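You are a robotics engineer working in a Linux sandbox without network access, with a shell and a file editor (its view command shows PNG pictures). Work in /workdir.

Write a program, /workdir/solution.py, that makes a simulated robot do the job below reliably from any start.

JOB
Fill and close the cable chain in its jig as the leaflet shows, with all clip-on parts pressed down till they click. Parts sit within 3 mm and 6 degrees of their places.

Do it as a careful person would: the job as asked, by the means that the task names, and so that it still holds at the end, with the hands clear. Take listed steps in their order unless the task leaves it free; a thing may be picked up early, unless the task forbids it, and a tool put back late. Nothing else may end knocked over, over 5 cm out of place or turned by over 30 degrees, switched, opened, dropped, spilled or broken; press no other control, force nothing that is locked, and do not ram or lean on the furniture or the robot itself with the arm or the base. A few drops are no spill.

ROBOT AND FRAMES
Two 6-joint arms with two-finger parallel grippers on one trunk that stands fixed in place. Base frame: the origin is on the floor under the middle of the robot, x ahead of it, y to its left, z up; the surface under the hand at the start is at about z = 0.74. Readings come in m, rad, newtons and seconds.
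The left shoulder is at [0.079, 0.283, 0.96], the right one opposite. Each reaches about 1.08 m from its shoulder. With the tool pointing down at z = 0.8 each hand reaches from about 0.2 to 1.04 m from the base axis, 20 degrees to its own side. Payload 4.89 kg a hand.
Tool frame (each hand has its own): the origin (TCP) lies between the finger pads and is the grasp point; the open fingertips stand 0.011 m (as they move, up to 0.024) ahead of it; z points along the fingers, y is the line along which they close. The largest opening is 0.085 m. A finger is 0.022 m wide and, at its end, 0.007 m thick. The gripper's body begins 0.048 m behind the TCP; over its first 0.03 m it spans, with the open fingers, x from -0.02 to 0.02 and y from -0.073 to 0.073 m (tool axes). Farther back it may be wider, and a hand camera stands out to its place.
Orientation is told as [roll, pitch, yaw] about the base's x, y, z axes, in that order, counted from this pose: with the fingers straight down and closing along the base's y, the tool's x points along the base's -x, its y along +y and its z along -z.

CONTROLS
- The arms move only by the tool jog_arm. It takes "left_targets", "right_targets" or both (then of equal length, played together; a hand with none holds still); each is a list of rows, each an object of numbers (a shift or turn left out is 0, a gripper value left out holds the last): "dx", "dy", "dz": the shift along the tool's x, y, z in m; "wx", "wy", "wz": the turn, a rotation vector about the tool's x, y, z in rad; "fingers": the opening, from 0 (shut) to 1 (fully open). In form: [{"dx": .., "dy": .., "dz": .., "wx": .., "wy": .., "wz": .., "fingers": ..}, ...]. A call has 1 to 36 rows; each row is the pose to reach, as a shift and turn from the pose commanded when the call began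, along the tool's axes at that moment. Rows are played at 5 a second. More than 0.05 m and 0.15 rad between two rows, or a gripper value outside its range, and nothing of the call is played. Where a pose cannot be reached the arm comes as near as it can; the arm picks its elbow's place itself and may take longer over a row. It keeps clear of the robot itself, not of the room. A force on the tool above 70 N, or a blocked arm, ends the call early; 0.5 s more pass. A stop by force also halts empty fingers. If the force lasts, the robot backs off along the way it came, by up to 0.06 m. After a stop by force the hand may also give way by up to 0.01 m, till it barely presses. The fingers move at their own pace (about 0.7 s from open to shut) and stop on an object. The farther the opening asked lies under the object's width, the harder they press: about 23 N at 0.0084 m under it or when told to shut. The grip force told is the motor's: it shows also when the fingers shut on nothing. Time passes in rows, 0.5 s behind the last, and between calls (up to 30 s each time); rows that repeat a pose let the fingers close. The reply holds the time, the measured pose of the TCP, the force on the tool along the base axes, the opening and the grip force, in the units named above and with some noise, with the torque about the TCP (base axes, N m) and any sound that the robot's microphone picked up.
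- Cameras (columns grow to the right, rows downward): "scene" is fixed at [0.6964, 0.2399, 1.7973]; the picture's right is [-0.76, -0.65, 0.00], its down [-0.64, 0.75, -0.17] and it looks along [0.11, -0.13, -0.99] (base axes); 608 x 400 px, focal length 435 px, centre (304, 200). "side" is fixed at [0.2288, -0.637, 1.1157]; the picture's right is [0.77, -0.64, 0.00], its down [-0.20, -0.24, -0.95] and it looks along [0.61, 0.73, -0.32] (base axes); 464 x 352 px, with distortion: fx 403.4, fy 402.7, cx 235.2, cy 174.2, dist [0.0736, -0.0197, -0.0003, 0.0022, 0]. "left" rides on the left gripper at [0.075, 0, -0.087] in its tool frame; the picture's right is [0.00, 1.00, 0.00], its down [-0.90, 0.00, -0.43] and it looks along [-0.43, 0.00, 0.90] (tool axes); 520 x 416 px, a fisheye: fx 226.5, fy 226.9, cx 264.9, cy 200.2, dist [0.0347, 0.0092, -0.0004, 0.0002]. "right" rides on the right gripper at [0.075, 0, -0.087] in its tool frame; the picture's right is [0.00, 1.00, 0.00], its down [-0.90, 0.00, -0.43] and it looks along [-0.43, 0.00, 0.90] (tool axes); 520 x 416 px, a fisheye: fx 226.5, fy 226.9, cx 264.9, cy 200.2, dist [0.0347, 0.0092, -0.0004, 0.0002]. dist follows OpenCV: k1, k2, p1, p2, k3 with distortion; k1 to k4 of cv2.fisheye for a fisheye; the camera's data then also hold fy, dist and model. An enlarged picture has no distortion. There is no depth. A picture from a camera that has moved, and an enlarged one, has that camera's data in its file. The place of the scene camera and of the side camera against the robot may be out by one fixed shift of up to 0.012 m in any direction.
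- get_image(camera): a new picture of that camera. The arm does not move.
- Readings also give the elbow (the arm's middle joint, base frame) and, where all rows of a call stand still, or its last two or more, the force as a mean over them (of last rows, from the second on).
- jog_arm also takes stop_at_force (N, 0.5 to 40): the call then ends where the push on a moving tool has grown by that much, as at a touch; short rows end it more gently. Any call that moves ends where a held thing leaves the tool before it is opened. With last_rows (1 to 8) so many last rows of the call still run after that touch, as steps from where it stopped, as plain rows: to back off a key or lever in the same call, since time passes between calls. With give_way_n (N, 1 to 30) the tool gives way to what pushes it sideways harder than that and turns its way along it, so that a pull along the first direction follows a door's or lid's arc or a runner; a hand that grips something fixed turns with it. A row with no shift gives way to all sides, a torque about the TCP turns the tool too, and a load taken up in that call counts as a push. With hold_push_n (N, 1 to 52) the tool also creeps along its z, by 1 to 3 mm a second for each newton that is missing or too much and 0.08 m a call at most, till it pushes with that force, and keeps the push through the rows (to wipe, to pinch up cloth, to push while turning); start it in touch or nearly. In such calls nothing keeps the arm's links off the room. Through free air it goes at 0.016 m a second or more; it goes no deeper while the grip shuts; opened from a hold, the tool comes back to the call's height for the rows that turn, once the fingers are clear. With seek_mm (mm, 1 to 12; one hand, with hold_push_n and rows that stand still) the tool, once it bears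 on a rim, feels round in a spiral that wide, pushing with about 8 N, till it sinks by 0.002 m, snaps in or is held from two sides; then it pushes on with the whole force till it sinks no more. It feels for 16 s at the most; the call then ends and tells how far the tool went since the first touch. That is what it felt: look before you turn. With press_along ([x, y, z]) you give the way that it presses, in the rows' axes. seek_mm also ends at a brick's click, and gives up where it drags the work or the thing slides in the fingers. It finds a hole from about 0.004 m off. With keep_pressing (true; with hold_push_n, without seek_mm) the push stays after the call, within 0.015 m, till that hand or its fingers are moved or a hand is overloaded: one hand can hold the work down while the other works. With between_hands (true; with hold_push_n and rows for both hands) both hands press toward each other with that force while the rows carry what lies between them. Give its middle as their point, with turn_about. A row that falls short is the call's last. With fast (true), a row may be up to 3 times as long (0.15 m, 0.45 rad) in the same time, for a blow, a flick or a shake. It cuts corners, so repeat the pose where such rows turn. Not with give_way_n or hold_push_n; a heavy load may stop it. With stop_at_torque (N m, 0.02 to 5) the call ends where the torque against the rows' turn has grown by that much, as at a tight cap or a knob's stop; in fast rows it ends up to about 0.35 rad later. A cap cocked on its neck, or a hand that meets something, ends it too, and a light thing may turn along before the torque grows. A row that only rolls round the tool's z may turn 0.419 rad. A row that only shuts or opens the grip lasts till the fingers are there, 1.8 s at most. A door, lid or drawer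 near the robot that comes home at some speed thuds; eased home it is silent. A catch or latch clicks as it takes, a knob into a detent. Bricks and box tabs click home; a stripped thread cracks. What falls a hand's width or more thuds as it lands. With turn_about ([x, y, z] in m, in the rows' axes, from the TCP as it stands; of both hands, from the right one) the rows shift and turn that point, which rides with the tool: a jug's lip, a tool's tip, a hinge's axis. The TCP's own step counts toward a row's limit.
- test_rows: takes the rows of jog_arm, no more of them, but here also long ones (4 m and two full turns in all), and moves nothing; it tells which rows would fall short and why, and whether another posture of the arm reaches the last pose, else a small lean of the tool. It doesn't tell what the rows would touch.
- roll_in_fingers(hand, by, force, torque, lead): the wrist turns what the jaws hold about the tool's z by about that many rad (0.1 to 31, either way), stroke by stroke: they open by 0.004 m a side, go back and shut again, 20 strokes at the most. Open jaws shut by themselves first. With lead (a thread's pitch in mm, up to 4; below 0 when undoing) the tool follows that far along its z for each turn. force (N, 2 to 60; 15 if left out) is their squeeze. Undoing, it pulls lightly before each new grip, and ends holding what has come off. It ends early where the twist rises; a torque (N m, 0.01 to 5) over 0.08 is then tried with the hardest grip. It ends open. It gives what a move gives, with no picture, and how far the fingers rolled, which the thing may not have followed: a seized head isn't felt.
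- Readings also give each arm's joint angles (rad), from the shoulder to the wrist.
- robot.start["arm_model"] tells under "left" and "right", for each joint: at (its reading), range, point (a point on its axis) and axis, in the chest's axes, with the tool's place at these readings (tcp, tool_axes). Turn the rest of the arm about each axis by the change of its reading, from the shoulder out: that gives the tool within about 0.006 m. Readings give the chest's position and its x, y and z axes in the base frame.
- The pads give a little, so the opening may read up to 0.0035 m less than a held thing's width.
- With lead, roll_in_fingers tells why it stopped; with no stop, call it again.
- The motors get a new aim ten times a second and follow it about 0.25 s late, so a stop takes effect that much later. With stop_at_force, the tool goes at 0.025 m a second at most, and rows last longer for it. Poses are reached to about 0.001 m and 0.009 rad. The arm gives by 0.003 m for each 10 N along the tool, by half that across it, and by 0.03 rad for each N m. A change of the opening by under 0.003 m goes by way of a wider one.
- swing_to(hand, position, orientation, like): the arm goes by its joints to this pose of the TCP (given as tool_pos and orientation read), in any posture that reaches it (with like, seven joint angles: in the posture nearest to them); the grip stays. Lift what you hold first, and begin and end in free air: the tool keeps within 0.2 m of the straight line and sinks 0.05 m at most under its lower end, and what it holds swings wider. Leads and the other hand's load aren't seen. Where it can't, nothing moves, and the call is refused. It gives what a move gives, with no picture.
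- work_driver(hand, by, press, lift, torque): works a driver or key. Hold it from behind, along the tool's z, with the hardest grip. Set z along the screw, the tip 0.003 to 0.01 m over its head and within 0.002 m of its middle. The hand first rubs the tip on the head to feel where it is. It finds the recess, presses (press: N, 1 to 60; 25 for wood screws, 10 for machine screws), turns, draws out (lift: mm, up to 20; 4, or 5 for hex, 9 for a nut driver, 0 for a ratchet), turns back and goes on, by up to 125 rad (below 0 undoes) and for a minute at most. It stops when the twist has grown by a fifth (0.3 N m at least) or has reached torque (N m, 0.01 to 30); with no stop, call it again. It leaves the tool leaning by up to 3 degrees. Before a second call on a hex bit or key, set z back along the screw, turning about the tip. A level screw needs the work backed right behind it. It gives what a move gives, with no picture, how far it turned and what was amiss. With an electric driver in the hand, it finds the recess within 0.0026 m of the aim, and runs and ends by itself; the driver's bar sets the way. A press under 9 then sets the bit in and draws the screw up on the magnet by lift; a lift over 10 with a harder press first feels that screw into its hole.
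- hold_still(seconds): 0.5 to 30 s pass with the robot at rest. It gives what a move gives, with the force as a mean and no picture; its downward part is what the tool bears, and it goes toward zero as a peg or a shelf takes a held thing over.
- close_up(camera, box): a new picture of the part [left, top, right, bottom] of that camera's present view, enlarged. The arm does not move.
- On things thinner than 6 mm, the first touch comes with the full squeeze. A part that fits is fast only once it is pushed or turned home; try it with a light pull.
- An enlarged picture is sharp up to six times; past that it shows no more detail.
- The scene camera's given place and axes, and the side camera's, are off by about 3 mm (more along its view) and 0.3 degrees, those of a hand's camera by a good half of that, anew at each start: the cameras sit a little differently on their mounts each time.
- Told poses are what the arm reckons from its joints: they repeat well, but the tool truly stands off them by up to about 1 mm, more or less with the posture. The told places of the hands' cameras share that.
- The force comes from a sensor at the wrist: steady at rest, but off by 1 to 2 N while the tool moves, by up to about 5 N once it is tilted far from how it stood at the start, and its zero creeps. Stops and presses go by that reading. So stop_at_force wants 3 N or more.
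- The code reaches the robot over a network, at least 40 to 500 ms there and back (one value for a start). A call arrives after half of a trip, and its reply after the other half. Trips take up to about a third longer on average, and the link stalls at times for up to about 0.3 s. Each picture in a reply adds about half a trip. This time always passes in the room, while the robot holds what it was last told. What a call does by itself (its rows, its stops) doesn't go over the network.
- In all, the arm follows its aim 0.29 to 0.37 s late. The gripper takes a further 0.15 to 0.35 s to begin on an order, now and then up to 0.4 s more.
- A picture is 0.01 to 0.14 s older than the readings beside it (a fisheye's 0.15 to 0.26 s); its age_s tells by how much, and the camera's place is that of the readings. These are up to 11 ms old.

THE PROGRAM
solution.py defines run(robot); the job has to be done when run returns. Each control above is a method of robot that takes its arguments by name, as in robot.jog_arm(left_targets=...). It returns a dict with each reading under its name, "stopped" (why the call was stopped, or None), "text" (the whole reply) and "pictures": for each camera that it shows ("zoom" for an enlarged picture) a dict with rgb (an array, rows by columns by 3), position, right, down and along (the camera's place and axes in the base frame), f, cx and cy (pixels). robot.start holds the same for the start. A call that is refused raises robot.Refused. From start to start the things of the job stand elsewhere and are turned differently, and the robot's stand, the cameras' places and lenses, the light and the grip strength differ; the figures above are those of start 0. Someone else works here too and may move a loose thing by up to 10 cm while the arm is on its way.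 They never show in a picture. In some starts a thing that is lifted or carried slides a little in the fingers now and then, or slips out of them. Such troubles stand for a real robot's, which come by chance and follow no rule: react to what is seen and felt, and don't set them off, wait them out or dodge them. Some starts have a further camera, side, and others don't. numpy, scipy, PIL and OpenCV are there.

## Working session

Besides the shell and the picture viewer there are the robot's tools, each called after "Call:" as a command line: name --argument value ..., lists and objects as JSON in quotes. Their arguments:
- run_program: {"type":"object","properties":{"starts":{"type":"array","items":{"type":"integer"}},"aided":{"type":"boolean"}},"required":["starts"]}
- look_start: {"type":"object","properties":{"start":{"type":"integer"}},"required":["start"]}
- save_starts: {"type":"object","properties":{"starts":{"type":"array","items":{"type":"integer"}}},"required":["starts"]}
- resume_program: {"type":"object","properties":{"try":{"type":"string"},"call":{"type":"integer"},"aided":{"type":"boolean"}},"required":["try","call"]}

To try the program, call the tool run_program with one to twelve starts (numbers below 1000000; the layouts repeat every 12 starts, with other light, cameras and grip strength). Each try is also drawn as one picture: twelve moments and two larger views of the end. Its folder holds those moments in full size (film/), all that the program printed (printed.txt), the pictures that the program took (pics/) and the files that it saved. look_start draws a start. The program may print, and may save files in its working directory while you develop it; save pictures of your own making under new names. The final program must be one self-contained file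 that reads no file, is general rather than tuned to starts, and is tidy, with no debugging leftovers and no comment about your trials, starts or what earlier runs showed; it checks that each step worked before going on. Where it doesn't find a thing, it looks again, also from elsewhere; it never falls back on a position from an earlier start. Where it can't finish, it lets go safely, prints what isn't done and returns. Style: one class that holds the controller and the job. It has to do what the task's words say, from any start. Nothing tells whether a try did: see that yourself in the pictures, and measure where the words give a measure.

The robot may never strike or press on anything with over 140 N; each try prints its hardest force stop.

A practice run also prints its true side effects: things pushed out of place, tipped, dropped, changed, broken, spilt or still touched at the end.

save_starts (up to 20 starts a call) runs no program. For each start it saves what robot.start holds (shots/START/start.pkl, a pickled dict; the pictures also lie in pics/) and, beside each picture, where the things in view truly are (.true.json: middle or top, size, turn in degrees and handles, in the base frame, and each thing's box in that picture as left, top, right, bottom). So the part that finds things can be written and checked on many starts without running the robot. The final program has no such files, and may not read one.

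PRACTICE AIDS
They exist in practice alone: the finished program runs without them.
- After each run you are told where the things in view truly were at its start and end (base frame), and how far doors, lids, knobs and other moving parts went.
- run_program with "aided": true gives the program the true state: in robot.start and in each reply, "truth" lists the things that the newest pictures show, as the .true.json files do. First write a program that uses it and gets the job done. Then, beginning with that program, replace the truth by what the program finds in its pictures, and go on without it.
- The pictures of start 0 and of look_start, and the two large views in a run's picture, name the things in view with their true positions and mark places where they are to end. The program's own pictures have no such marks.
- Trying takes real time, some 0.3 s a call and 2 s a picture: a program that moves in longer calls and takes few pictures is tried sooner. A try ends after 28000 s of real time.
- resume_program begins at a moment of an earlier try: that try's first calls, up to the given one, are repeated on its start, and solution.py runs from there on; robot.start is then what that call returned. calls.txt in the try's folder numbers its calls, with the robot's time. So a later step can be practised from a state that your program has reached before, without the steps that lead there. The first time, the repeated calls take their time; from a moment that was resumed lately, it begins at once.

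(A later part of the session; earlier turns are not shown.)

```bash
cd /workdir && wc -l src/*.py && cat src/a*.py src/b*.py
```

```text
  205 src/a_geometry.py
  160 src/b_models.py
  478 src/c_vision.py
  226 src/d_arm.py
  703 src/f_job.py
 1772 total
"""Fill and close the cable chain as its leaflet shows.

Every part has a small solid model. It is found by matching that model's edges in the pictures, gripped in a way
that also suits its seat (by way of the other hand where one grip cannot do both), and pressed home till it clicks.
Lengths are in millimetres, angles in radians, poses are 4 x 4 matrices in the base frame.
"""
from contextlib import suppress
from functools import lru_cache, partial
from itertools import islice, product
from types import SimpleNamespace as Record

import cv2
import numpy as np
from scipy.optimize import least_squares
from scipy.spatial import ConvexHull
from scipy.spatial.transform import Rotation

# ---------------------------------------------------------------- poses

X, Y, Z = np.eye(3)
PI = np.pi


def pose(shift=(0, 0, 0), turn=(0, 0, 0)):
    result = np.eye(4)
    result[:3, :3] = Rotation.from_rotvec(turn).as_matrix()
    result[:3, 3] = shift
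    return result


def turned(turn):
    return pose(turn=turn)


def raised(frame, height):
    return pose(height * Z) @ frame


def turn_of(frame):
    return Rotation.from_matrix(frame[:3, :3]).as_rotvec()


def apply(frame, points):
    return np.asarray(points) @ frame[:3, :3].T + frame[:3, 3]


def length(vectors):
    return np.linalg.norm(vectors, axis=-1)


def unit(vectors):
    return vectors / (length(vectors)[..., None] + 1e-12)


def turn_between(a, b):
    """The shortest turn that takes direction a to direction b."""
    axis = np.cross(a, b)
    return unit(axis) * np.arctan2(length(axis), a @ b)


def turned_about(point, turn):
    return pose(point, turn) @ pose(-np.asarray(point))


def grid(xs, ys, zs):
    return np.stack(np.meshgrid(xs, ys, zs, indexing="ij"), -1).reshape(-1, 3).astype(float)


def span(half, step):
    """Evenly spaced values from about -half to half, with 0 among them."""
    count = int(half / step + 1e-6)
    return np.arange(-count, count + 1) * step


def ramp(values, zero, one):
    return np.clip((values - zero) / (one - zero), 0, 1)


inv = np.linalg.inv

# ---------------------------------------------------------------- shapes made of convex solids

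DEEP = 2.5  # an overlap of two things that no error of measurement explains


def box(xs, ys, zs):
    return grid(xs, ys, zs)


def prism(axis, ends, outline):
    return np.array([np.insert(np.array(corner, float), axis, end) for end in ends for corner in outline])


def mirrored(axis, solids):
    return solids + [solid * (1 - 2 * np.eye(3)[axis]) for solid in solids]


def both_halves(outline):
    return outline + [(-a, b) for a, b in outline]


def faces_and_edges(corners):
    """The planes of a convex solid, and its edges as (start, end, one normal, other normal)."""
    hull = ConvexHull(corners)
    edges = []
    for a, neighbours in enumerate(hull.neighbors):
        for opposite, b in enumerate(neighbours):
            if a < b and hull.equations[a, :3] @ hull.equations[b, :3] < 0.9999:
                ends = corners[np.delete(hull.simplices[a], opposite)]
                edges.append((*ends, hull.equations[a, :3], hull.equations[b, :3]))
    return np.unique(hull.equations.round(5) + 0.0, axis=0), edges


def depth_outside(shape, points):
    """About how far each point lies outside the shape; below zero inside."""
    return np.maximum.reduceat(shape.planes[:, :3] @ points.T + shape.planes[:, 3:], shape.firsts).min(0)


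def make_shape(solids, spacing=1.0):
    """A shape holds its solids' planes, and points spread along those edges that lie in the open."""
    described = [faces_and_edges(solid) for solid in solids]
    corners = np.vstack(solids)
    low, high = corners.min(0), corners.max(0)
    shape = Record(solids=solids, corners=corners, low=low, high=high, middle=(low + high) / 2, spacing=spacing,
                   radius=length(high - low) / 2, planes=np.vstack([planes for planes, _ in described]),
                   firsts=np.cumsum([0] + [len(planes) for planes, _ in described[:-1]]))
    samples = []
    for start, end, one, other in (edge for _, edges in described for edge in edges):
        count = max(1, round(length(end - start) / spacing))
        along = start + np.outer((np.arange(count) + 0.5) / count, end - start)
        samples.append(np.stack(np.broadcast_arrays(along, unit(end - start), one, other)))
    points, tangents, one, other = np.concatenate(samples, axis=1)
    cosine = (one * other).sum(1)[:, None]
    covered = [depth_outside(shape, points + 0.03 * a - 0.1 * unit(b - a * cosine)) < 0
               for a, b in ((one, other), (other, one))]
    shape.outer = ~covered[0] & ~covered[1]
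    hollow = (covered[0] != covered[1]) & (depth_outside(shape, points + 0.1 * (one + other)) < 0)
    keep = shape.outer | hollow
    shape.points, shape.tangents, shape.outer = points[keep], tangents[keep], shape.outer[keep]
    shape.normals = np.stack([one[keep], other[keep]])
    shape.sharp = cosine[keep, 0] < 0.8
    return shape


def some_edges(shape, keep):
    """The same shape with only some of its edge points."""
    chosen = {name: getattr(shape, name)[keep] for name in ("points", "tangents", "outer", "sharp")}
    return Record(**{**vars(shape), **chosen, "normals": shape.normals[:, keep]})


def thing(shape, frame):
    return Record(shape=shape, pose=frame)


def middle(item):
    return apply(item.pose, item.shape.middle)


def lowest(item):
    return apply(item.pose, item.shape.corners)[:, 2].min()


def highest(item):
    return apply(item.pose, item.shape.corners)[:, 2].max()


def gap(item, others, most=6.0):
    """The narrowest gap between a thing and the others, as far as it is under `most`."""
    for other in others:
        if length(middle(item) - middle(other)) < item.shape.radius + other.shape.radius + most:
            for a, b in ((item, other), (other, item)):
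                points = apply(inv(b.pose) @ a.pose, a.shape.points)
                near = ((points > b.shape.low - most) & (points < b.shape.high + most)).all(1)
                if near.any():
                    most = min(most, depth_outside(b.shape, points[near]).min())
                if most < -DEEP:
                    return most
    return most


def clear_height(items, others, margin):
    """How far above their poses the things must stop, coming from above, to keep that margin from the others."""
    for height in range(60, -1, -1):
        if any(gap(thing(item.shape, raised(item.pose, height)), others, margin) < margin for item in items):
            return height + 1
    return 0


def in_sight(points, eye, blockers):
    """Which of the points have a free line to the eye."""
    free = np.ones(len(points), bool)
    rays = unit(eye - points)
    for blocker in blockers:
        shape, back = blocker.shape, inv(blocker.pose)
        near = free & (length(np.cross(middle(blocker) - points, rays)) < shape.radius)
        if near.any():
            start = shape.planes[:, :3] @ apply(back, points[near]).T + shape.planes[:, 3:] + 0.02
            fall = start - (shape.planes @ np.append(apply(back, eye), 1))[:, None] - 0.02
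            crossing = start / np.where(fall == 0, 1e-9, fall)
            enters = np.maximum.reduceat(np.where(fall >= 0, crossing, 0), shape.firsts)
            leaves = np.minimum.reduceat(np.where(fall < 0, crossing, 1), shape.firsts)
            free[near] = ~(np.maximum(enters, 0) < np.minimum(leaves, 1)).any(0)
    return free


# ---------------------------------------------------------------- the things of the job
# As a part sits in the chain, its x runs along the chain, its y across it and its z up from its underside.

TABLE = 740.0
PLATE = 8.0
CABLE_RADIUS = {"orange cable": 7.0, "green cable": 5.0, "grey cable": 6.0}
CABLE_HALF = 186.0


def rod(axis, ends, radius, at=(0, 0), sides=24):
    angles = np.arange(sides) * 2 * PI / sides
    return prism(axis, ends, np.array(at) + radius * np.c_[np.cos(angles), np.sin(angles)])


def chain_solids():
    bar = prism(1, (-37, 37), both_halves([(7, 0), (7, 3), (6, 4)]))
    ribs = mirrored(1, [prism(0, (-6, 6), [(4.5, 4), (5.3, 4), (6.6, 8), (5.9, 8)])])
    arc = np.linspace(-PI / 2, PI / 2, 9)
    tongue = prism(1, (37, 41), [(125, 0), (125, 36), *zip(133 + 18 * np.cos(arc), 18 + 18 * np.sin(arc))])
    crests = [np.vstack([box((a, b), (37, 45.5), (36, 39)), box((a + 1.4, b - 1.4), (38, 44.5), (42,))])
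              for a, b in ((10.4, 39.6), (60.4, 89.6), (110.4, 125))]
    side = [box((-125, 125), (37, 45.5), (0, 36)), *mirrored(0, [tongue, *crests])]
    side += [rib + (x, 13, 0) for x in (-100, 0, 100) for rib in ribs]
    return [bar + x * X for x in span(100, 50)] + mirrored(1, side)


def plate_solids():
    stops = [box((107.5, 117.5), (21, 35), (0, 3)), box((85, 110), (46, 54), (0, 8))]
    return [box((-204.5, 204.5), (-59.5, 59.5), (-PLATE, 0)), *mirrored(0, mirrored(1, stops))]


def tray_solids():
    socket = [box((-7, 7), (-9, 9), (-2.4, 3.6)), *mirrored(1, [box((-7, 7), (4.8, 7.3), (3.6, 6.6))])]
    cheeks = mirrored(0, mirrored(1, [box((3.3, 5.8), (21.5, 33.5), (0, 13))]))
    holders = [apply(spot, solid) for kind, spot in TRAY_SPOTS for solid in (cheeks if kind == "comb" else socket)]
    return [box((-141, 141), (-62, 62), (0, PLATE)), box((16, 24), (20, 44), (PLATE, 19)), *holders]


def cable_rack_solids():
    post = [box((85, 97), (-46, 46), (6, 16))]
    for y, radius in zip((-32, 0, 32), CABLE_RADIUS.values()):
        post += [cheek + y * Y for cheek in mirrored(1, [box((85, 97), (radius + 0.8, radius + 3.8), (16, 24))])]
    return [box((-104, 104), (-48, 48), (0, 6)), *mirrored(0, post)]


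def bracket_solids():
    rib = [box((2.9, 5.4), (37, 41.5), (4, 26)), prism(1, (37, 41.5), [(2.9, 26), (5.4, 26), (6.6, 30), (4.8, 30)])]
    side = [box((-28, 0), (41.5, 45.5), (1.5, 36.5)), box((0, 28), (41.5, 45.5), (0, 36.5)),
            rod(2, (4, 4.15), 4.2, (21.5, 28)), *(solid + 7 * X for solid in mirrored(0, rib))]
    return [box((0, 28), (-41.5, 41.5), (0, 4)), *mirrored(1, side)]


def separator_solids():
    return [prism(1, (-1.6, 1.6), both_halves([(10, 7.6), (10, 32), (8.5, 35)])),
            prism(0, (-11, 11), both_halves([(4, 3.6), (4, 5.6), (2.7, 7.6)])),
            *mirrored(0, [prism(1, (-4, 4), [(7.3, 3.6), (7.3, 2.6), (9, 0), (11, 0), (11, 3.6)])])]


def comb_solids():
    teeth = [prism(0, (-2.5, 2.5), both_halves([(4.85, 2.5), (4.85, 32), (2.8, 36)])) + 13 * Y,
             prism(0, (-2.5, 2.5), [(34.2, 2.5), (34.2, 32), (36.2, 36), (41, 36), (41, 2.5)])]
    return [box((-2.5, 2.5), (-41, 41), (0, 2.5)), *mirrored(1, teeth)]


def crossbar_solids():
    end = [prism(0, (-8, 8), [(33.7, 7), (36.7, 7), (36.7, 2.5), (35.2, 0), (33.7, 0)]),
           box((-5, 5), (38.3, 41.5), (12, 12.15))]
    return [np.vstack([box((-9.9, 9.9), (-45.5, 45.5), (7, 11)), box((-9.1, 9.1), (-44.7, 44.7), (12,))]),
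            *mirrored(1, end)]


TRAY_SPOTS = [("separator", pose((x, y, 10.4), PI / 2 * Z)) for x in (-28.5, -68.5, -108.5) for y in (-32, 32)]
TRAY_SPOTS += [("comb", pose((90, y, PLATE), PI / 2 * Z)) for y in (-45, -1)]

SHAPES = {
    "chain": make_shape(chain_solids(), 2.0),
    "plate": make_shape(plate_solids(), 3.0),
    "leaflet": make_shape([prism(0, (-245, 245), [(-6, -PLATE), (195, -PLATE), (195, 260)])], 8.0),
    "tray": make_shape(tray_solids(), 2.0),
    "bar rack": make_shape([box((-127, 127), (-57.5, 57.5), (0, PLATE)),
                            *mirrored(1, [box((-123, 123), (18.5, 26.5), (PLATE, 19))])], 2.0),
    "cable rack": make_shape(cable_rack_solids(), 2.0),
    "separator": make_shape(separator_solids()),
    "black bracket": make_shape(bracket_solids()),
    "blue bracket": make_shape(bracket_solids()),
    "comb": make_shape(comb_solids()),
    "crossbar": make_shape(crossbar_solids()),
    "marker": make_shape([box((-11, 11), (-7.7, 7.7), (10, 19)), *mirrored(1, [box((-11, 11), (4.6, 7.7), (0, 10))])]),
    **{kind: make_shape([rod(0, (-CABLE_HALF, CABLE_HALF), radius)], 4.0) for kind, radius in CABLE_RADIUS.items()},
}

FIXTURES = ("chain", "plate", "tray", "bar rack", "cable rack")
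ONE_WAY = ("tray", "black bracket", "blue bracket")  # all else looks the same after half a turn
USUAL_HEIGHT = {"chain": PLATE, **dict.fromkeys(CABLE_RADIUS, 16.0)}
SEARCH_ORDER = ("chain", *CABLE_RADIUS, "cable rack", "blue bracket", "marker", "tray", "black bracket", "crossbar",
                "bar rack", "comb", "separator")

# The leaflet's steps in their order: each part with its seat in the chain's frame (x toward the moving end,
# y away from the robot, z up from the jig's plate).
STEPS = [
    [("separator", pose((x, y, 0.4))) for x in (-100, 0, 100) for y in (13, -13)],
    [("black bracket", pose((-153.5, 0, 0), PI * Z)), ("blue bracket", pose((153.5, 0, 0)))],
    [("comb", pose((x, 0, 4))) for x in (-160.5, 160.5)],
    [(kind, pose((0, y, 6.5 + CABLE_RADIUS[kind]))) for kind, y in zip(CABLE_RADIUS, (26, 0, -26))],
    [("crossbar", pose((x, 0, 29))) for x in span(100, 50)],
    [("marker", pose((-25, -41.25, 32)))],
]
SEAT_OF = dict(sum(STEPS, []))

# Where the pads can bear on a part: the axis along which they close, the middle between them and their distance.
BRACKET_FACES = [(1, -43.5, 4.0), (1, 43.5, 4.0), (2, 2, 4.0)]
GRIP_FACES = {
    "separator": [(1, 0, 3.2), (0, 0, 20.0), (0, 0, 22.0)],
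    "black bracket": BRACKET_FACES,
    "blue bracket": BRACKET_FACES,
    "comb": [(0, 0, 5.0), (1, 0, 35.7), (1, -13, 9.7), (1, 13, 9.7)],
    "crossbar": [(0, 0, 19.8), (2, 9.5, 5.0)],
    "marker": [(1, 0, 15.4), (0, 0, 22.0)],
    **{kind: [(1, 0, 2 * radius)] for kind, radius in CABLE_RADIUS.items()},
}

# Where a fingertip presses each clip-on part home.
PRESS_POINTS = {"separator": (0, 0, 35), "black bracket": (12, 0, 4), "blue bracket": (12, 0, 4), "comb": (0, 13, 36),
                "crossbar": (0, 0, 12), "marker": (0, 0, 19)}

# ---------------------------------------------------------------- the hand

HANDS = ("left", "right")
OTHER = {"left": "right", "right": "left"}
SIDE = {"left": 1, "right": -1}
FULL_OPENING = 85.0
FINGERS_DOWN = turned(PI * Y)
CAMERA = pose((75, 0, -87), -0.444 * Y) @ turned(PI / 2 * Z)


def tip_lead(opening):
    """How far the fingertips stand ahead of the TCP: they swing on an arc."""
    return np.sqrt(57.5 ** 2 - (opening / 2 - 5.7) ** 2) - 33.3


def pad_solids(opening):
    tip, arc = tip_lead(opening), np.linspace(0, PI / 2, 4)
    outline = both_halves([(11, tip - 37.5), *zip(7 + 4 * np.cos(arc), tip - 4 + 4 * np.sin(arc))])
    return mirrored(1, [prism(1, (opening / 2, opening / 2 + 6.6), outline)])


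@lru_cache(None)
def hand_shape(opening, with_camera=True):
    """The room that the gripper takes up."""
    tip, y = tip_lead(opening), opening / 2
    knuckle = box((-14, 14), (y + 1, y + 30), (tip - 45,))
    finger = [box((-11, 11), (y, y + 8), (tip - 37.5, tip)),
              np.vstack([box((-7.5, 7.5), (y + 6, y + 10.8), (tip - 5.5,)), box((-14, 14), (y + 1,), (tip - 38,)), knuckle]),
              np.vstack([knuckle, box((-20, 20), (6, 64 + y / 4), (-60 - (42.5 - y) / 4, -82))])]
    body = [box((-20, 20), (-42, 42), (-102, -48)), box((-38, 38), (-38, 38), (-200, -97)),
            box((-57, -30), (-20, 20), (-120, -82))]
    camera = [prism(1, (-15, 15), [(62, -93), (90, -81), (102, -105), (38, -128)])]
    return make_shape(mirrored(1, finger) + body + camera * with_camera, 2.5)
```

```bash
cd /workdir && cat src/c*.py
```

```text
# ---------------------------------------------------------------- seeing


def camera_pose(picture):
    frame = pose(1000 * np.asarray(picture["position"]))
    frame[:3, :3] = Rotation.from_matrix(np.c_[picture["right"], picture["down"], picture["along"]]).as_matrix()
    return frame


def make_view(camera, picture, frame, hands):
    """A distortion-free picture with its camera's pose, and the hands that may stand in its way."""
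    rgb = cv2.GaussianBlur(picture["rgb"].astype(np.float32), (0, 0), 0.8)
    pixels = rgb[::4, ::4].reshape(-1, 3)
    paleness = pixels.min(1)
    low, high = np.percentile(paleness, (60, 90))
    white = pixels[(paleness >= low) & (paleness <= high)].mean(0)
    return Record(camera=camera, rgb=rgb, white=white, pose=frame, eye=frame[:3, 3], f=picture["f"], hands=hands,
                  centre=np.array([picture["cx"], picture["cy"]]) - 0.5, size=np.array(rgb.shape[1::-1]),
                  tints={}, promise=np.ones(rgb.shape[:2], np.float32))


def project(view, points):
    local = (points - view.eye) @ view.pose[:3, :3]
    return view.f * local[..., :2] / np.maximum(local[..., 2:], 1) + view.centre


def on_level(view, pixels, z):
    """Where the pixels' lines of sight meet the level z."""
    rays = np.c_[(pixels - view.centre) / view.f, np.ones(len(pixels))] @ view.pose[:3, :3].T
    return view.eye + rays * (z - view.eye[2]) / np.minimum(rays[:, 2:], -0.01)


def in_frame(view, pixels, border=3):
    return ((pixels > border) & (pixels < view.size - 1 - border)).all(-1)


def pixels_per_mm(view, points):
    return view.f / np.maximum((points - view.eye) @ view.pose[:3, 2], 20)


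def sample(image, pixels):
    return cv2.remap(image, pixels.astype(np.float32), None, cv2.INTER_LINEAR, borderMode=cv2.BORDER_REPLICATE)


def tint(view, kind):
    """For each pixel, how well (0 to 1) its colour suits that kind of thing."""
    if kind not in view.tints:
        red, green, blue = np.moveaxis(view.rgb / view.white, 2, 0)
        light = (red + green + blue) / 3
        red, green, blue = (channel / (light + 0.15) for channel in (red, green, blue))
        plain = ramp(np.ptp([red, green, blue], axis=0), 0.36, 0.22)
        if kind == "blue bracket":
            suits = ramp(blue - red, 0.1, 0.25)
        elif kind == "marker":
            suits = ramp(green - blue, 0.2, 0.4) * ramp(abs(red - green), 0.5, 0.35)
        elif kind == "orange cable":
            suits = ramp(red - green, 0.15, 0.35)
        elif kind == "green cable":
            suits = ramp(green - red, 0.08, 0.25) * ramp(green - blue, 0, 0.1)
        elif kind in ("grey cable", "separator"):
            suits = ramp(light, 0.95, 0.78) * ramp(light, 0.1, 0.2) * plain
        elif kind in ("chain", "crossbar", "black bracket", "pads"):
            suits = ramp(light, 0.88, 0.62) * plain
        else:
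            suits = ramp(light, 0.25, 0.45) * plain
        view.tints[kind] = suits.astype(np.float32)
    return view.tints[kind]


def cover(view, items):
    """The pixels that the things cover."""
    mask = np.zeros(view.rgb.shape[:2], np.uint8)
    for item in items:
        for solid in item.shape.solids:
            corners = apply(item.pose, solid)
            if ((corners - view.eye) @ view.pose[:3, 2]).min() > 5:
                outline = cv2.convexHull(np.round(project(view, corners) * 4).astype(np.int32))
                cv2.fillConvexPoly(mask, outline, 1, shift=2)
    return mask > 0


def narrow_down(view, earlier, former):
    """Mark where a fixed camera may show a thing: where its earlier view differs, or at the thing's former place."""
    old, new = earlier.rgb / earlier.white, view.rgb / view.white
    jitter = 0.25 * length(cv2.morphologyEx(old, cv2.MORPH_GRADIENT, np.ones((3, 3), np.uint8)))
    stayed = cv2.dilate(cover(view, former).astype(np.float32), np.ones((9, 9), np.uint8))
    view.promise = np.maximum(ramp(length(new - old) - jitter, 0.04, 0.14), stayed).astype(np.float32)
    return view


def seen_edges(view, item, blockers=None):
    """A thing's edge points that the picture can show; without blockers, a few of all that face the camera."""
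    shape = item.shape
    facing = (shape.normals * (apply(inv(item.pose), view.eye) - shape.points)).sum(2) > 0
    outline = (facing[0] != facing[1]) & shape.outer
    index = np.flatnonzero(outline | (shape.sharp & facing.any(0)))
    index = index if blockers is not None else index[::len(index) // 130 + 1]
    points = apply(item.pose, shape.points[index])
    if blockers is None:
        keep = in_sight(points, view.eye, [item])
    else:
        keep = in_frame(view, project(view, points))
        keep[keep] = in_sight(points[keep], view.eye, [item, *blockers, *view.hands])
    index, points = index[keep], points[keep]
    pixels = project(view, points)
    along = project(view, points + shape.tangents[index] @ item.pose[:3, :3].T) - pixels
    stretch = np.minimum(length(along) / pixels_per_mm(view, points), 1)
    return Record(points=points, pixels=pixels, across=unit(along[:, ::-1] * (1, -1)), outline=outline[index],
                  weight=stretch * np.where(outline[index], 1, 0.35))


def steps_across(view, edges, reach):
    """Along a short line across each edge point: where (in pixels) the colour steps, and how clearly (0 to 1)."""
    offsets = span(reach + 2, 0.7)
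    line = edges.pixels[:, None] + offsets[:, None] * edges.across[:, None]
    aside = 1.5 * (edges.across[:, ::-1] * (1, -1))[:, None]
    colours = sum(sample(view.rgb, line + k * aside) for k in (-1, 0, 1)) / 3
    slope = length(colours[:, 2:] - colours[:, :-2]) / 2.4
    before, here, after = slope[:, :-2], slope[:, 1:-1], slope[:, 2:]
    peak = (here > before) & (here >= after)
    shift = np.where(peak, 0.35 * (after - before) / np.maximum(2 * here - before - after, 1e-6), 0)
    nearby = cv2.dilate(here, np.ones((1, 13), np.uint8))
    return offsets[2:-2] + shift, peak * here ** 2 / (here ** 2 + 2.0 ** 2 + (0.3 * nearby) ** 2)


def fit(item, views, blockers, reach, slack, axes=np.eye(3)):
    """Move a thing's model onto the edges in the pictures, from up to `reach` off, and return its pose.

    `slack` tells how far it may be expected to shift along and turn about each of the axes.
    """
    frame, total, stiffness = item.pose, np.zeros(6), 1 / np.square(slack)
    for stage in (reach, reach / 2, reach / 4, 0):
        pivot = apply(frame, item.shape.middle)
        found = []
        for view in views:
            edges = seen_edges(view, thing(item.shape, frame), blockers)
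            if len(edges.points):
                scale = pixels_per_mm(view, edges.points.mean(0))
                moves = [*axes.T, *(np.cross(axis, edges.points - pivot) for axis in axes.T)]
                slopes = np.stack([((project(view, edges.points + 1e-3 * move) - edges.pixels) * edges.across).sum(1)
                                   for move in moves], 1) * 1e3
                width = max(stage * scale, 2.0)
                trust = edges.weight / (0.6 * scale + 1.0) ** 2
                found.append((slopes, width, trust, *steps_across(view, edges, 1.3 * width)))
        change = np.zeros(6)
        for focus in (0.7, 0.7, 0.6, 0.5, 0.4, 0.4):
            matrix, pull = np.diag(stiffness), -stiffness * total
            for slopes, width, trust, offsets, clearness in found:
                share = clearness * np.exp(-0.5 * ((offsets - (slopes @ change)[:, None]) / (focus * width)) ** 2)
                amount = share.sum(1) + 1e-9
                weighted = slopes.T * (trust * amount / (amount + 0.3))
                matrix = matrix + weighted @ slopes
                pull = pull + weighted @ ((share * offsets).sum(1) / amount)
            change = np.linalg.solve(matrix, pull)
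        total += change
        frame = pose(axes @ change[:3]) @ turned_about(pivot, axes @ change[3:]) @ frame
    return frame


def reconcile(sightings, chain):
    """The small moves of the cameras and of the chain that explain where things were seen, by name.

    A sighting is a view, a thing, and that thing as this view alone shows it.
    """
    slacks = {"chain": (20, 20, 0.5, 0.001, 0.001, 0.1), "scene": np.repeat((9, 0.005), 3),
              **dict.fromkeys(HANDS, np.repeat((2, 0.003), 3))}

    def moves(values):
        return {name: pose(*np.split(row * slack, 2)) for (name, slack), row in zip(slacks.items(), values.reshape(-1, 6))}

    def errors(values):
        moved, found = moves(values), [values]
        for view, item, seen in sightings:
            marks = item.shape.points[evenly(item.shape.outer, 25)]
            frame = inv(view.pose @ moved[view.camera]) @ item.pose @ (moved["chain"] if item is chain else pose())
            found.append(170 * (unit(apply(frame, marks)) - unit(apply(inv(view.pose) @ seen.pose, marks))).ravel())
        return np.concatenate(found)

    return moves(least_squares(errors, np.zeros(6 * len(slacks))).x)


def judge(kind, item, views, blockers):
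    """How well a pose agrees with the pictures: `quality` from 0 to 1, `merit` to rank rivals.

    The edges must fit in every view; the colour, which a sheen can hide, in one.
    """
    qualities, colour, merit = [], 0.0, 0.0
    for view in views:
        edges = seen_edges(view, item, blockers)
        if edges.weight.sum() * item.shape.spacing < 12:
            continue
        scale = pixels_per_mm(view, edges.points.mean(0))
        tolerance = max(1.1, (0.9 if kind in CABLE_RADIUS else 0.5) * scale)
        offsets, clearness = steps_across(view, edges, 3 * tolerance)
        hit = ramp((clearness * np.exp(-0.5 * (offsets / tolerance) ** 2)).max(1), 0.1, 0.7)
        suits = tint(view, kind)[cover(view, [item]) & ~cover(view, view.hands)]
        weight = edges.weight * np.where(edges.outline, 1, 0.3)
        qualities.append(hit @ weight / weight.sum())
        colour = max(colour, ramp(suits.mean() if len(suits) else 1, 0, 0.6))
        merit += (hit - np.where(edges.outline, 0.55, 0.4)) @ edges.weight * item.shape.spacing
        merit += 0.15 * (suits - 0.7).sum() / scale ** 2
    return Record(shape=item.shape, pose=item.pose, quality=colour * min(qualities, default=0.0), merit=merit)


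def evidence(view, kind, known, shrink):
    """Small maps of what the known things leave unexplained: edges in eight directions, and last the colour."""
    def small(image):
        return cv2.resize(image.astype(np.float32), None, fx=shrink, fy=shrink, interpolation=cv2.INTER_AREA)

    rgb = small(view.rgb)
    dx, dy = (cv2.Sobel(rgb, cv2.CV_32F, a, 1 - a) / 8 for a in (1, 0))
    power = (dx ** 2 + dy ** 2).mean(2)
    strength = power / (power + 3.0 ** 2 + 0.3 * cv2.dilate(power, np.ones((3, 3), np.uint8)))
    explained = np.zeros((8, *power.shape), np.uint8)
    for item in known:
        edges = seen_edges(view, item, known)
        columns, rows = np.minimum((edges.pixels + 0.5) * shrink, np.array(power.shape[::-1]) - 1).astype(int).T
        for offset in (-1, 0, 1):
            explained[(direction_bins(edges) + offset) % 8, rows, columns] = 1
    hidden = small(cover(view, view.hands)) > 0
    maps = []
    for k in range(8):
        share = ((np.cos(k * PI / 8) * dx + np.sin(k * PI / 8) * dy) ** 2).mean(2) / (power + 1e-6)
        response = (1.3 * strength * share ** 4).astype(np.float32)
        response[cv2.dilate(explained[k], np.ones((3, 3), np.uint8)) > 0] *= 0.3
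        response = 0.4 * response + 0.6 * cv2.dilate(response, np.ones((3, 3), np.uint8))
        maps.append(np.where(hidden, 0.2, response))
    suits = tint(view, kind)
    alike = [item for item in known if (mask := cover(view, [item])).any() and suits[mask].mean() > 0.5]
    maps.append(np.where(hidden, 0.3, small(np.where(cover(view, alike), 0.5 * suits, suits))))
    return np.array(maps, np.float32) * small(view.promise)


def direction_bins(edges):
    return np.round(np.arctan2(edges.across[:, 1], edges.across[:, 0]) * 8 / PI).astype(int) % 8


def grain(shape):
    """The step in which a shape is searched for."""
    return np.clip(shape.radius / 40, 0.8, 2.5)


def prepare(views, kind, step, near, known):
    """Each view with its evidence maps, at about one pixel for each step of the search."""
    shrinks = [min(1.0, 1 / (step * pixels_per_mm(view, near))) for view in views]
    return [(view, shrink, evidence(view, kind, known, shrink)) for view, shrink in zip(views, shrinks)]


def evenly(weights, count):
    """Indices spread evenly by weight."""
    return np.searchsorted(np.cumsum(weights), (np.arange(count) + 0.5) / count * weights.sum())


def inner_points(shape, count=16):
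    points = np.random.default_rng(0).uniform(shape.low, shape.high, (600, 3))
    return points[depth_outside(shape, points) < -0.8][:count]


def search(shape, prepared, spots, stances):
    """Try each stance (a pose about the origin) at each spot. Returns (score, pose) for each stance's best spot."""
    near, inner = spots.mean(0), inner_points(shape)
    layers = []
    for view, shrink, maps in prepared:
        margin = int(2.5 * shape.radius * pixels_per_mm(view, near) * shrink) + 2
        cells = np.clip((project(view, spots) + 0.5) * shrink, 0, np.array(maps.shape[:0:-1]) - 1).astype(int)
        first, size = cells.min(0), np.ptp(cells, axis=0) + 1
        padded = np.pad(maps, ((0, 0), (margin, margin), (margin, margin)), constant_values=0.2)
        layers.append((view, shrink, padded, margin, first, size, (cells - first) @ (1, size[0])))
    results = []
    for stance in stances:
        item, score = thing(shape, pose(near) @ stance), 0
        for view, shrink, padded, margin, first, (columns, rows), cells in layers:
            edges = seen_edges(view, item)
            chosen = evenly(edges.weight, 64)
            pixels = np.vstack([edges.pixels[chosen], project(view, apply(item.pose, inner))])
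            offsets = np.clip(np.round((pixels - project(view, near)) * shrink), -margin, margin).astype(int)
            total = np.zeros((rows, columns), np.float32)
            for k, (u, v) in zip([*direction_bins(edges)[chosen], *[8] * len(inner)], offsets + first + margin):
                total += padded[k, v:v + rows, u:u + columns]
            score = score + total.ravel()[cells] / (len(pixels) * len(layers))
        best = score.argmax()
        results.append((score[best], pose(spots[best]) @ stance))
    return sorted(results, key=lambda result: -result[0])


def sides(kind):
    """The turns that lay a thing on each side that it rests on, the usual one first."""
    more = {"separator": [1.65 * X], "marker": [PI / 2 * X], "comb": [], "crossbar": [],
            **dict.fromkeys(("black bracket", "blue bracket"), [PI / 2 * X, -PI / 2 * X, -PI / 2 * Y])}
    return [0 * X, PI * X, PI / 2 * Y, *more[kind]] if kind in more else [0 * X]


def levelled(kind, item):
    """A thing's pose, turned about its middle onto the nearest of its sides."""
    ups = np.array([item.pose[:3, :3] @ (turned(side)[2, :3] * (way, way, 1)) for side in sides(kind) for way in (1, -1)])
    if kind in CABLE_RADIUS:
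        ups = unit(Z - item.pose[2, 0] * item.pose[:3, :1].T)
    return turned_about(middle(item), turn_between(ups[ups[:, 2].argmax()], Z)) @ item.pose


def resting(shape, frame):
    """The frame's turn, with the shape's middle over the origin and its lowest point level with it."""
    frame = turned(turn_of(frame)) @ pose(-shape.middle)
    return raised(frame, -lowest(thing(shape, frame)))


def stances(kind, tumbled, coarseness=1):
    """For each side that the thing may lie on, its poses about the origin at every heading."""
    shape = SHAPES[kind]
    for number, side in enumerate(sides(kind)[:None if tumbled else 1]):
        circle = PI if number < 2 and kind not in ONE_WAY else 2 * PI
        yield [turned(yaw * Z) @ resting(shape, turned(side))
               for yaw in np.arange(0, circle, 3 * coarseness * grain(shape) / shape.radius)]


def distinct(shape, results, count):
    """The best results whose poses clearly differ."""
    corners, chosen = box(*zip(shape.low, shape.high)), []
    for score, frame in results:
        if len(chosen) < count and all(length(apply(frame, corners) - apply(other, corners)).mean() > 10
                                       for _, other in chosen):
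            chosen.append((score, frame))
    return chosen


def refit(item, views, known, reach, slack, axes=np.eye(3), frame=None):
    """Fit a thing from its pose, or from another one, and judge the result."""
    start = thing(item.shape, item.pose if frame is None else frame)
    return judge(item.kind, thing(item.shape, fit(start, views, known, reach, slack, axes)), views, known)


def best_of(rivals):
    return max(rivals, key=lambda rival: rival.merit)


def explore(item, prepared, shifts, turns):
    """The pose that the evidence suggests most among those shifts of a thing, each with those turns."""
    pivot = middle(item)
    return search(item.shape, prepared, pivot + shifts, [turned(turn) @ pose(-pivot) @ item.pose for turn in turns])[0][1]


def support(item, known):
    """By how much a thing floats; below zero it sinks into the table or other things."""
    return min(lowest(item) - TABLE, gap(item, known, 10))


def buried(item, known):
    """The share of a thing's bulk that would lie inside things that are fixed."""
    points = apply(item.pose, inner_points(item.shape, 80))
    inside = [depth_outside(other.shape, apply(inv(other.pose), points)) < 0 for other in known if not other.loose]
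    return np.any(inside, axis=0).mean()


def promise(item, view, known):
    """How far (0 to 1) a pose keeps to the places where the view may show the thing."""
    pixels = seen_edges(view, item, known).pixels
    return sample(view.promise, pixels[None]).mean() if len(pixels) else 1.0


def settled(item, known):
    """A thing's pose, with a small error of height taken out so that it rests on what lies below."""
    heights = span(2.5, 0.25)
    free = [support(thing(item.shape, raised(item.pose, height)), known) > -0.1 for height in heights]
    return raised(item.pose, heights[np.argmax(free)]) if free[-1] and not free[0] else item.pose


FLAT = (8, 8, 0.02, 0.0001, 0.0001, 0.1)
LEVEL = (4, 4, 4, 0.0001, 0.0001, 0.1)
FREE = (4, 4, 4, 0.08, 0.08, 0.1)


def spots_round(centre, reach, step, heights):
    return grid(centre[0] + span(reach, step), centre[1] + span(reach, step), TABLE + np.array(heights))


def askew(item, views, known, centre, reach):
    """Likely poses for a thing that may lean any way, from a coarse search."""
    step = 1.8 * grain(item.shape)
    poses = [resting(item.shape, turned(turn)) for turn in Rotation.random(2500, random_state=0).as_rotvec()]
    results = search(item.shape, prepare(views, item.kind, step, centre, known),
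                     spots_round(centre, reach, step, np.arange(0, 58, 3)), poses)
    results = [(score, frame) for score, frame in results[:500] if buried(thing(item.shape, frame), known) < 0.25]
    return [frame for _, frame in distinct(item.shape, results, 12)]


def climb(shape, frame, prepared):
    """The pose near a rough one that the evidence suggests most."""
    size, step = shape.high - shape.low, grain(shape)
    turns = np.random.default_rng(0).uniform(-12, 12, (100, 3)) / np.sqrt(size @ size - size ** 2)
    shifts = grid(span(6 * step, step), span(6 * step, step), span(9, 1.5))
    for share in (1, 0.6):
        frame = explore(thing(shape, frame), prepared, shifts, [0 * X, *(share * turns @ frame[:3, :3].T)])
    return frame


def match(item, views, known, centre, reach, tumbled, overview=None):
    """The pose within reach of the centre that agrees best with the views.

    Two views also tell height and lean. An overview that has been narrowed down steers the search.
    """
    shape, step = item.shape, grain(item.shape)
    in_depth = len(views) > 1 and item.kind not in FIXTURES
    spots = spots_round(centre, reach, step, np.arange(0, 56, 2) if in_depth else [USUAL_HEIGHT.get(item.kind, 0)])
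    twins = [middle(other) for other in known if other.kind == item.kind]
    guides = views + ([overview] * len(views) if overview else [])
    prepared = prepare(guides, item.kind, step, centre, known)

    def rival(frame, slack=FREE):
        found = refit(item, views, known, 3 * step, slack if in_depth else FLAT, frame=frame)
        doubt = 10 * any(length(middle(found) - twin) < 5 for twin in twins)
        if in_depth:
            doubt += max(0.0, abs(support(found, known)) - 1.5) + 12 * ramp(buried(found, known), 0.08, 0.4)
        if overview:
            doubt += 5 * ramp(promise(found, overview, known), 0.55, 0.15)
        found.merit, found.quality = found.merit - 0.4 * shape.radius * doubt, found.quality - 0.05 * doubt
        return found

    rough = [result for side in stances(item.kind, tumbled)
             for result in distinct(shape, search(shape, prepared, spots, side), 3)]
    rough.sort(key=lambda result: -result[0])
    frames = [frame for score, frame in rough[:10] if score > 0.7 * rough[0][0]]
    best = best_of(rival(frame) for frame in frames + [item.pose] * (item.pose is not None))
    if in_depth:
        if best.quality < 0.8:
            frames += askew(item, guides, known, centre, reach) if tumbled else []
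            best = best_of([best, *(rival(climb(shape, frame, prepared)) for frame in frames)])
        bulk = np.median(inner_points(shape, 200), axis=0)
        best = best_of([best, *(rival(best.pose @ turned_about(bulk, PI * axis)) for axis in (X, Y))])
        level = rival(levelled(item.kind, best), LEVEL)
        best = level if level.merit > 0.93 * best.merit else best
        best.pose = settled(best, known)
    return best


def cable_end(kind, frame, views, known):
    """A point on the cable's axis, from two views of the end that lies near the frame, whose x points outward."""
    stub = make_shape([rod(0, (-70, 0), CABLE_RADIUS[kind])], 4.0)
    flanks, cap = some_edges(stub, abs(stub.tangents[:, 0]) > 0.9), some_edges(stub, stub.points[:, 0] > -0.1)
    end = Record(kind=kind, shape=some_edges(stub, stub.points[:, 0] > -69.9), pose=frame)
    prepared, aside, rivals = prepare(views, kind, grain(stub), middle(end), known), np.cross(Z, frame[:3, 0]), []
    for heights in np.split(TABLE - middle(end)[2] + np.arange(4, 84), 10):
        shifts = grid(span(30, 0.8), [0], heights) @ np.array([aside, Y, Z])
        rough = explore(thing(flanks, frame), prepared, shifts, np.outer(span(0.16, 0.02), Z))
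        for shift in (-5, 0, 5):
            along = fit(thing(flanks, pose(shift * aside) @ rough), views, known, 3, FREE)
            for reach in (40, 6):
                along = explore(thing(cap, along), prepared, np.outer(span(reach, 0.6), along[:3, 0]), [0 * X])
            rivals.append(refit(end, views, known, 3, FREE, frame=along))
    return middle(best_of(rivals))


def match_cable(item, views, known):
    """Find a cable near its noted pose from two views of each end: first the line it lies on, then where it ends."""
    pairs = views[:2], views[2:]
    marks = [cable_end(item.kind, item.pose @ turned(yaw * Z) @ pose(CABLE_HALF * X), pair, known)
             for yaw, pair in zip((PI, 0), pairs)]
    between = pose(np.mean(marks, axis=0), turn_between(X, unit(marks[1] - marks[0])))
    lines = [fit(thing(item.shape, frame), views, known, 4, FREE) for frame in (between, item.pose)]
    found = best_of(refit(item, views, known, 4, FREE, frame=frame @ pose(x * X)) for frame in lines for x in span(40, 5))
    caps = thing(some_edges(item.shape, abs(item.shape.tangents[:, 0]) < 0.1), found.pose)
    ends = [max(judge(item.kind, caps, [view], known).quality for view in pair) for pair in pairs]
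    found.quality *= ramp(min(ends), 0.3, 0.97)
    return found


def likely_poses(item, view, known, spots, tumbled):
    """The poses over the spots in which a wide view most suggests the thing, best first."""
    spots = spots[in_frame(view, project(view, spots))] + USUAL_HEIGHT.get(item.kind, 0) * Z
    if len(spots) == 0:
        return []
    prepared = prepare([view], item.kind, grain(item.shape), spots.mean(0), known)
    poses = sum(stances(item.kind, tumbled, 2.5 / grain(item.shape)), [])
    tiles = (spots[:, :2] // (40 + 2 * max(item.shape.radius, 45))) @ (1000, 1)
    results = [search(item.shape, prepared, spots[tiles == tile], poses)[0] for tile in np.unique(tiles)]
    results.sort(key=lambda result: -result[0])
    return [frame for _, frame in distinct(item.shape, results, 4)]
```

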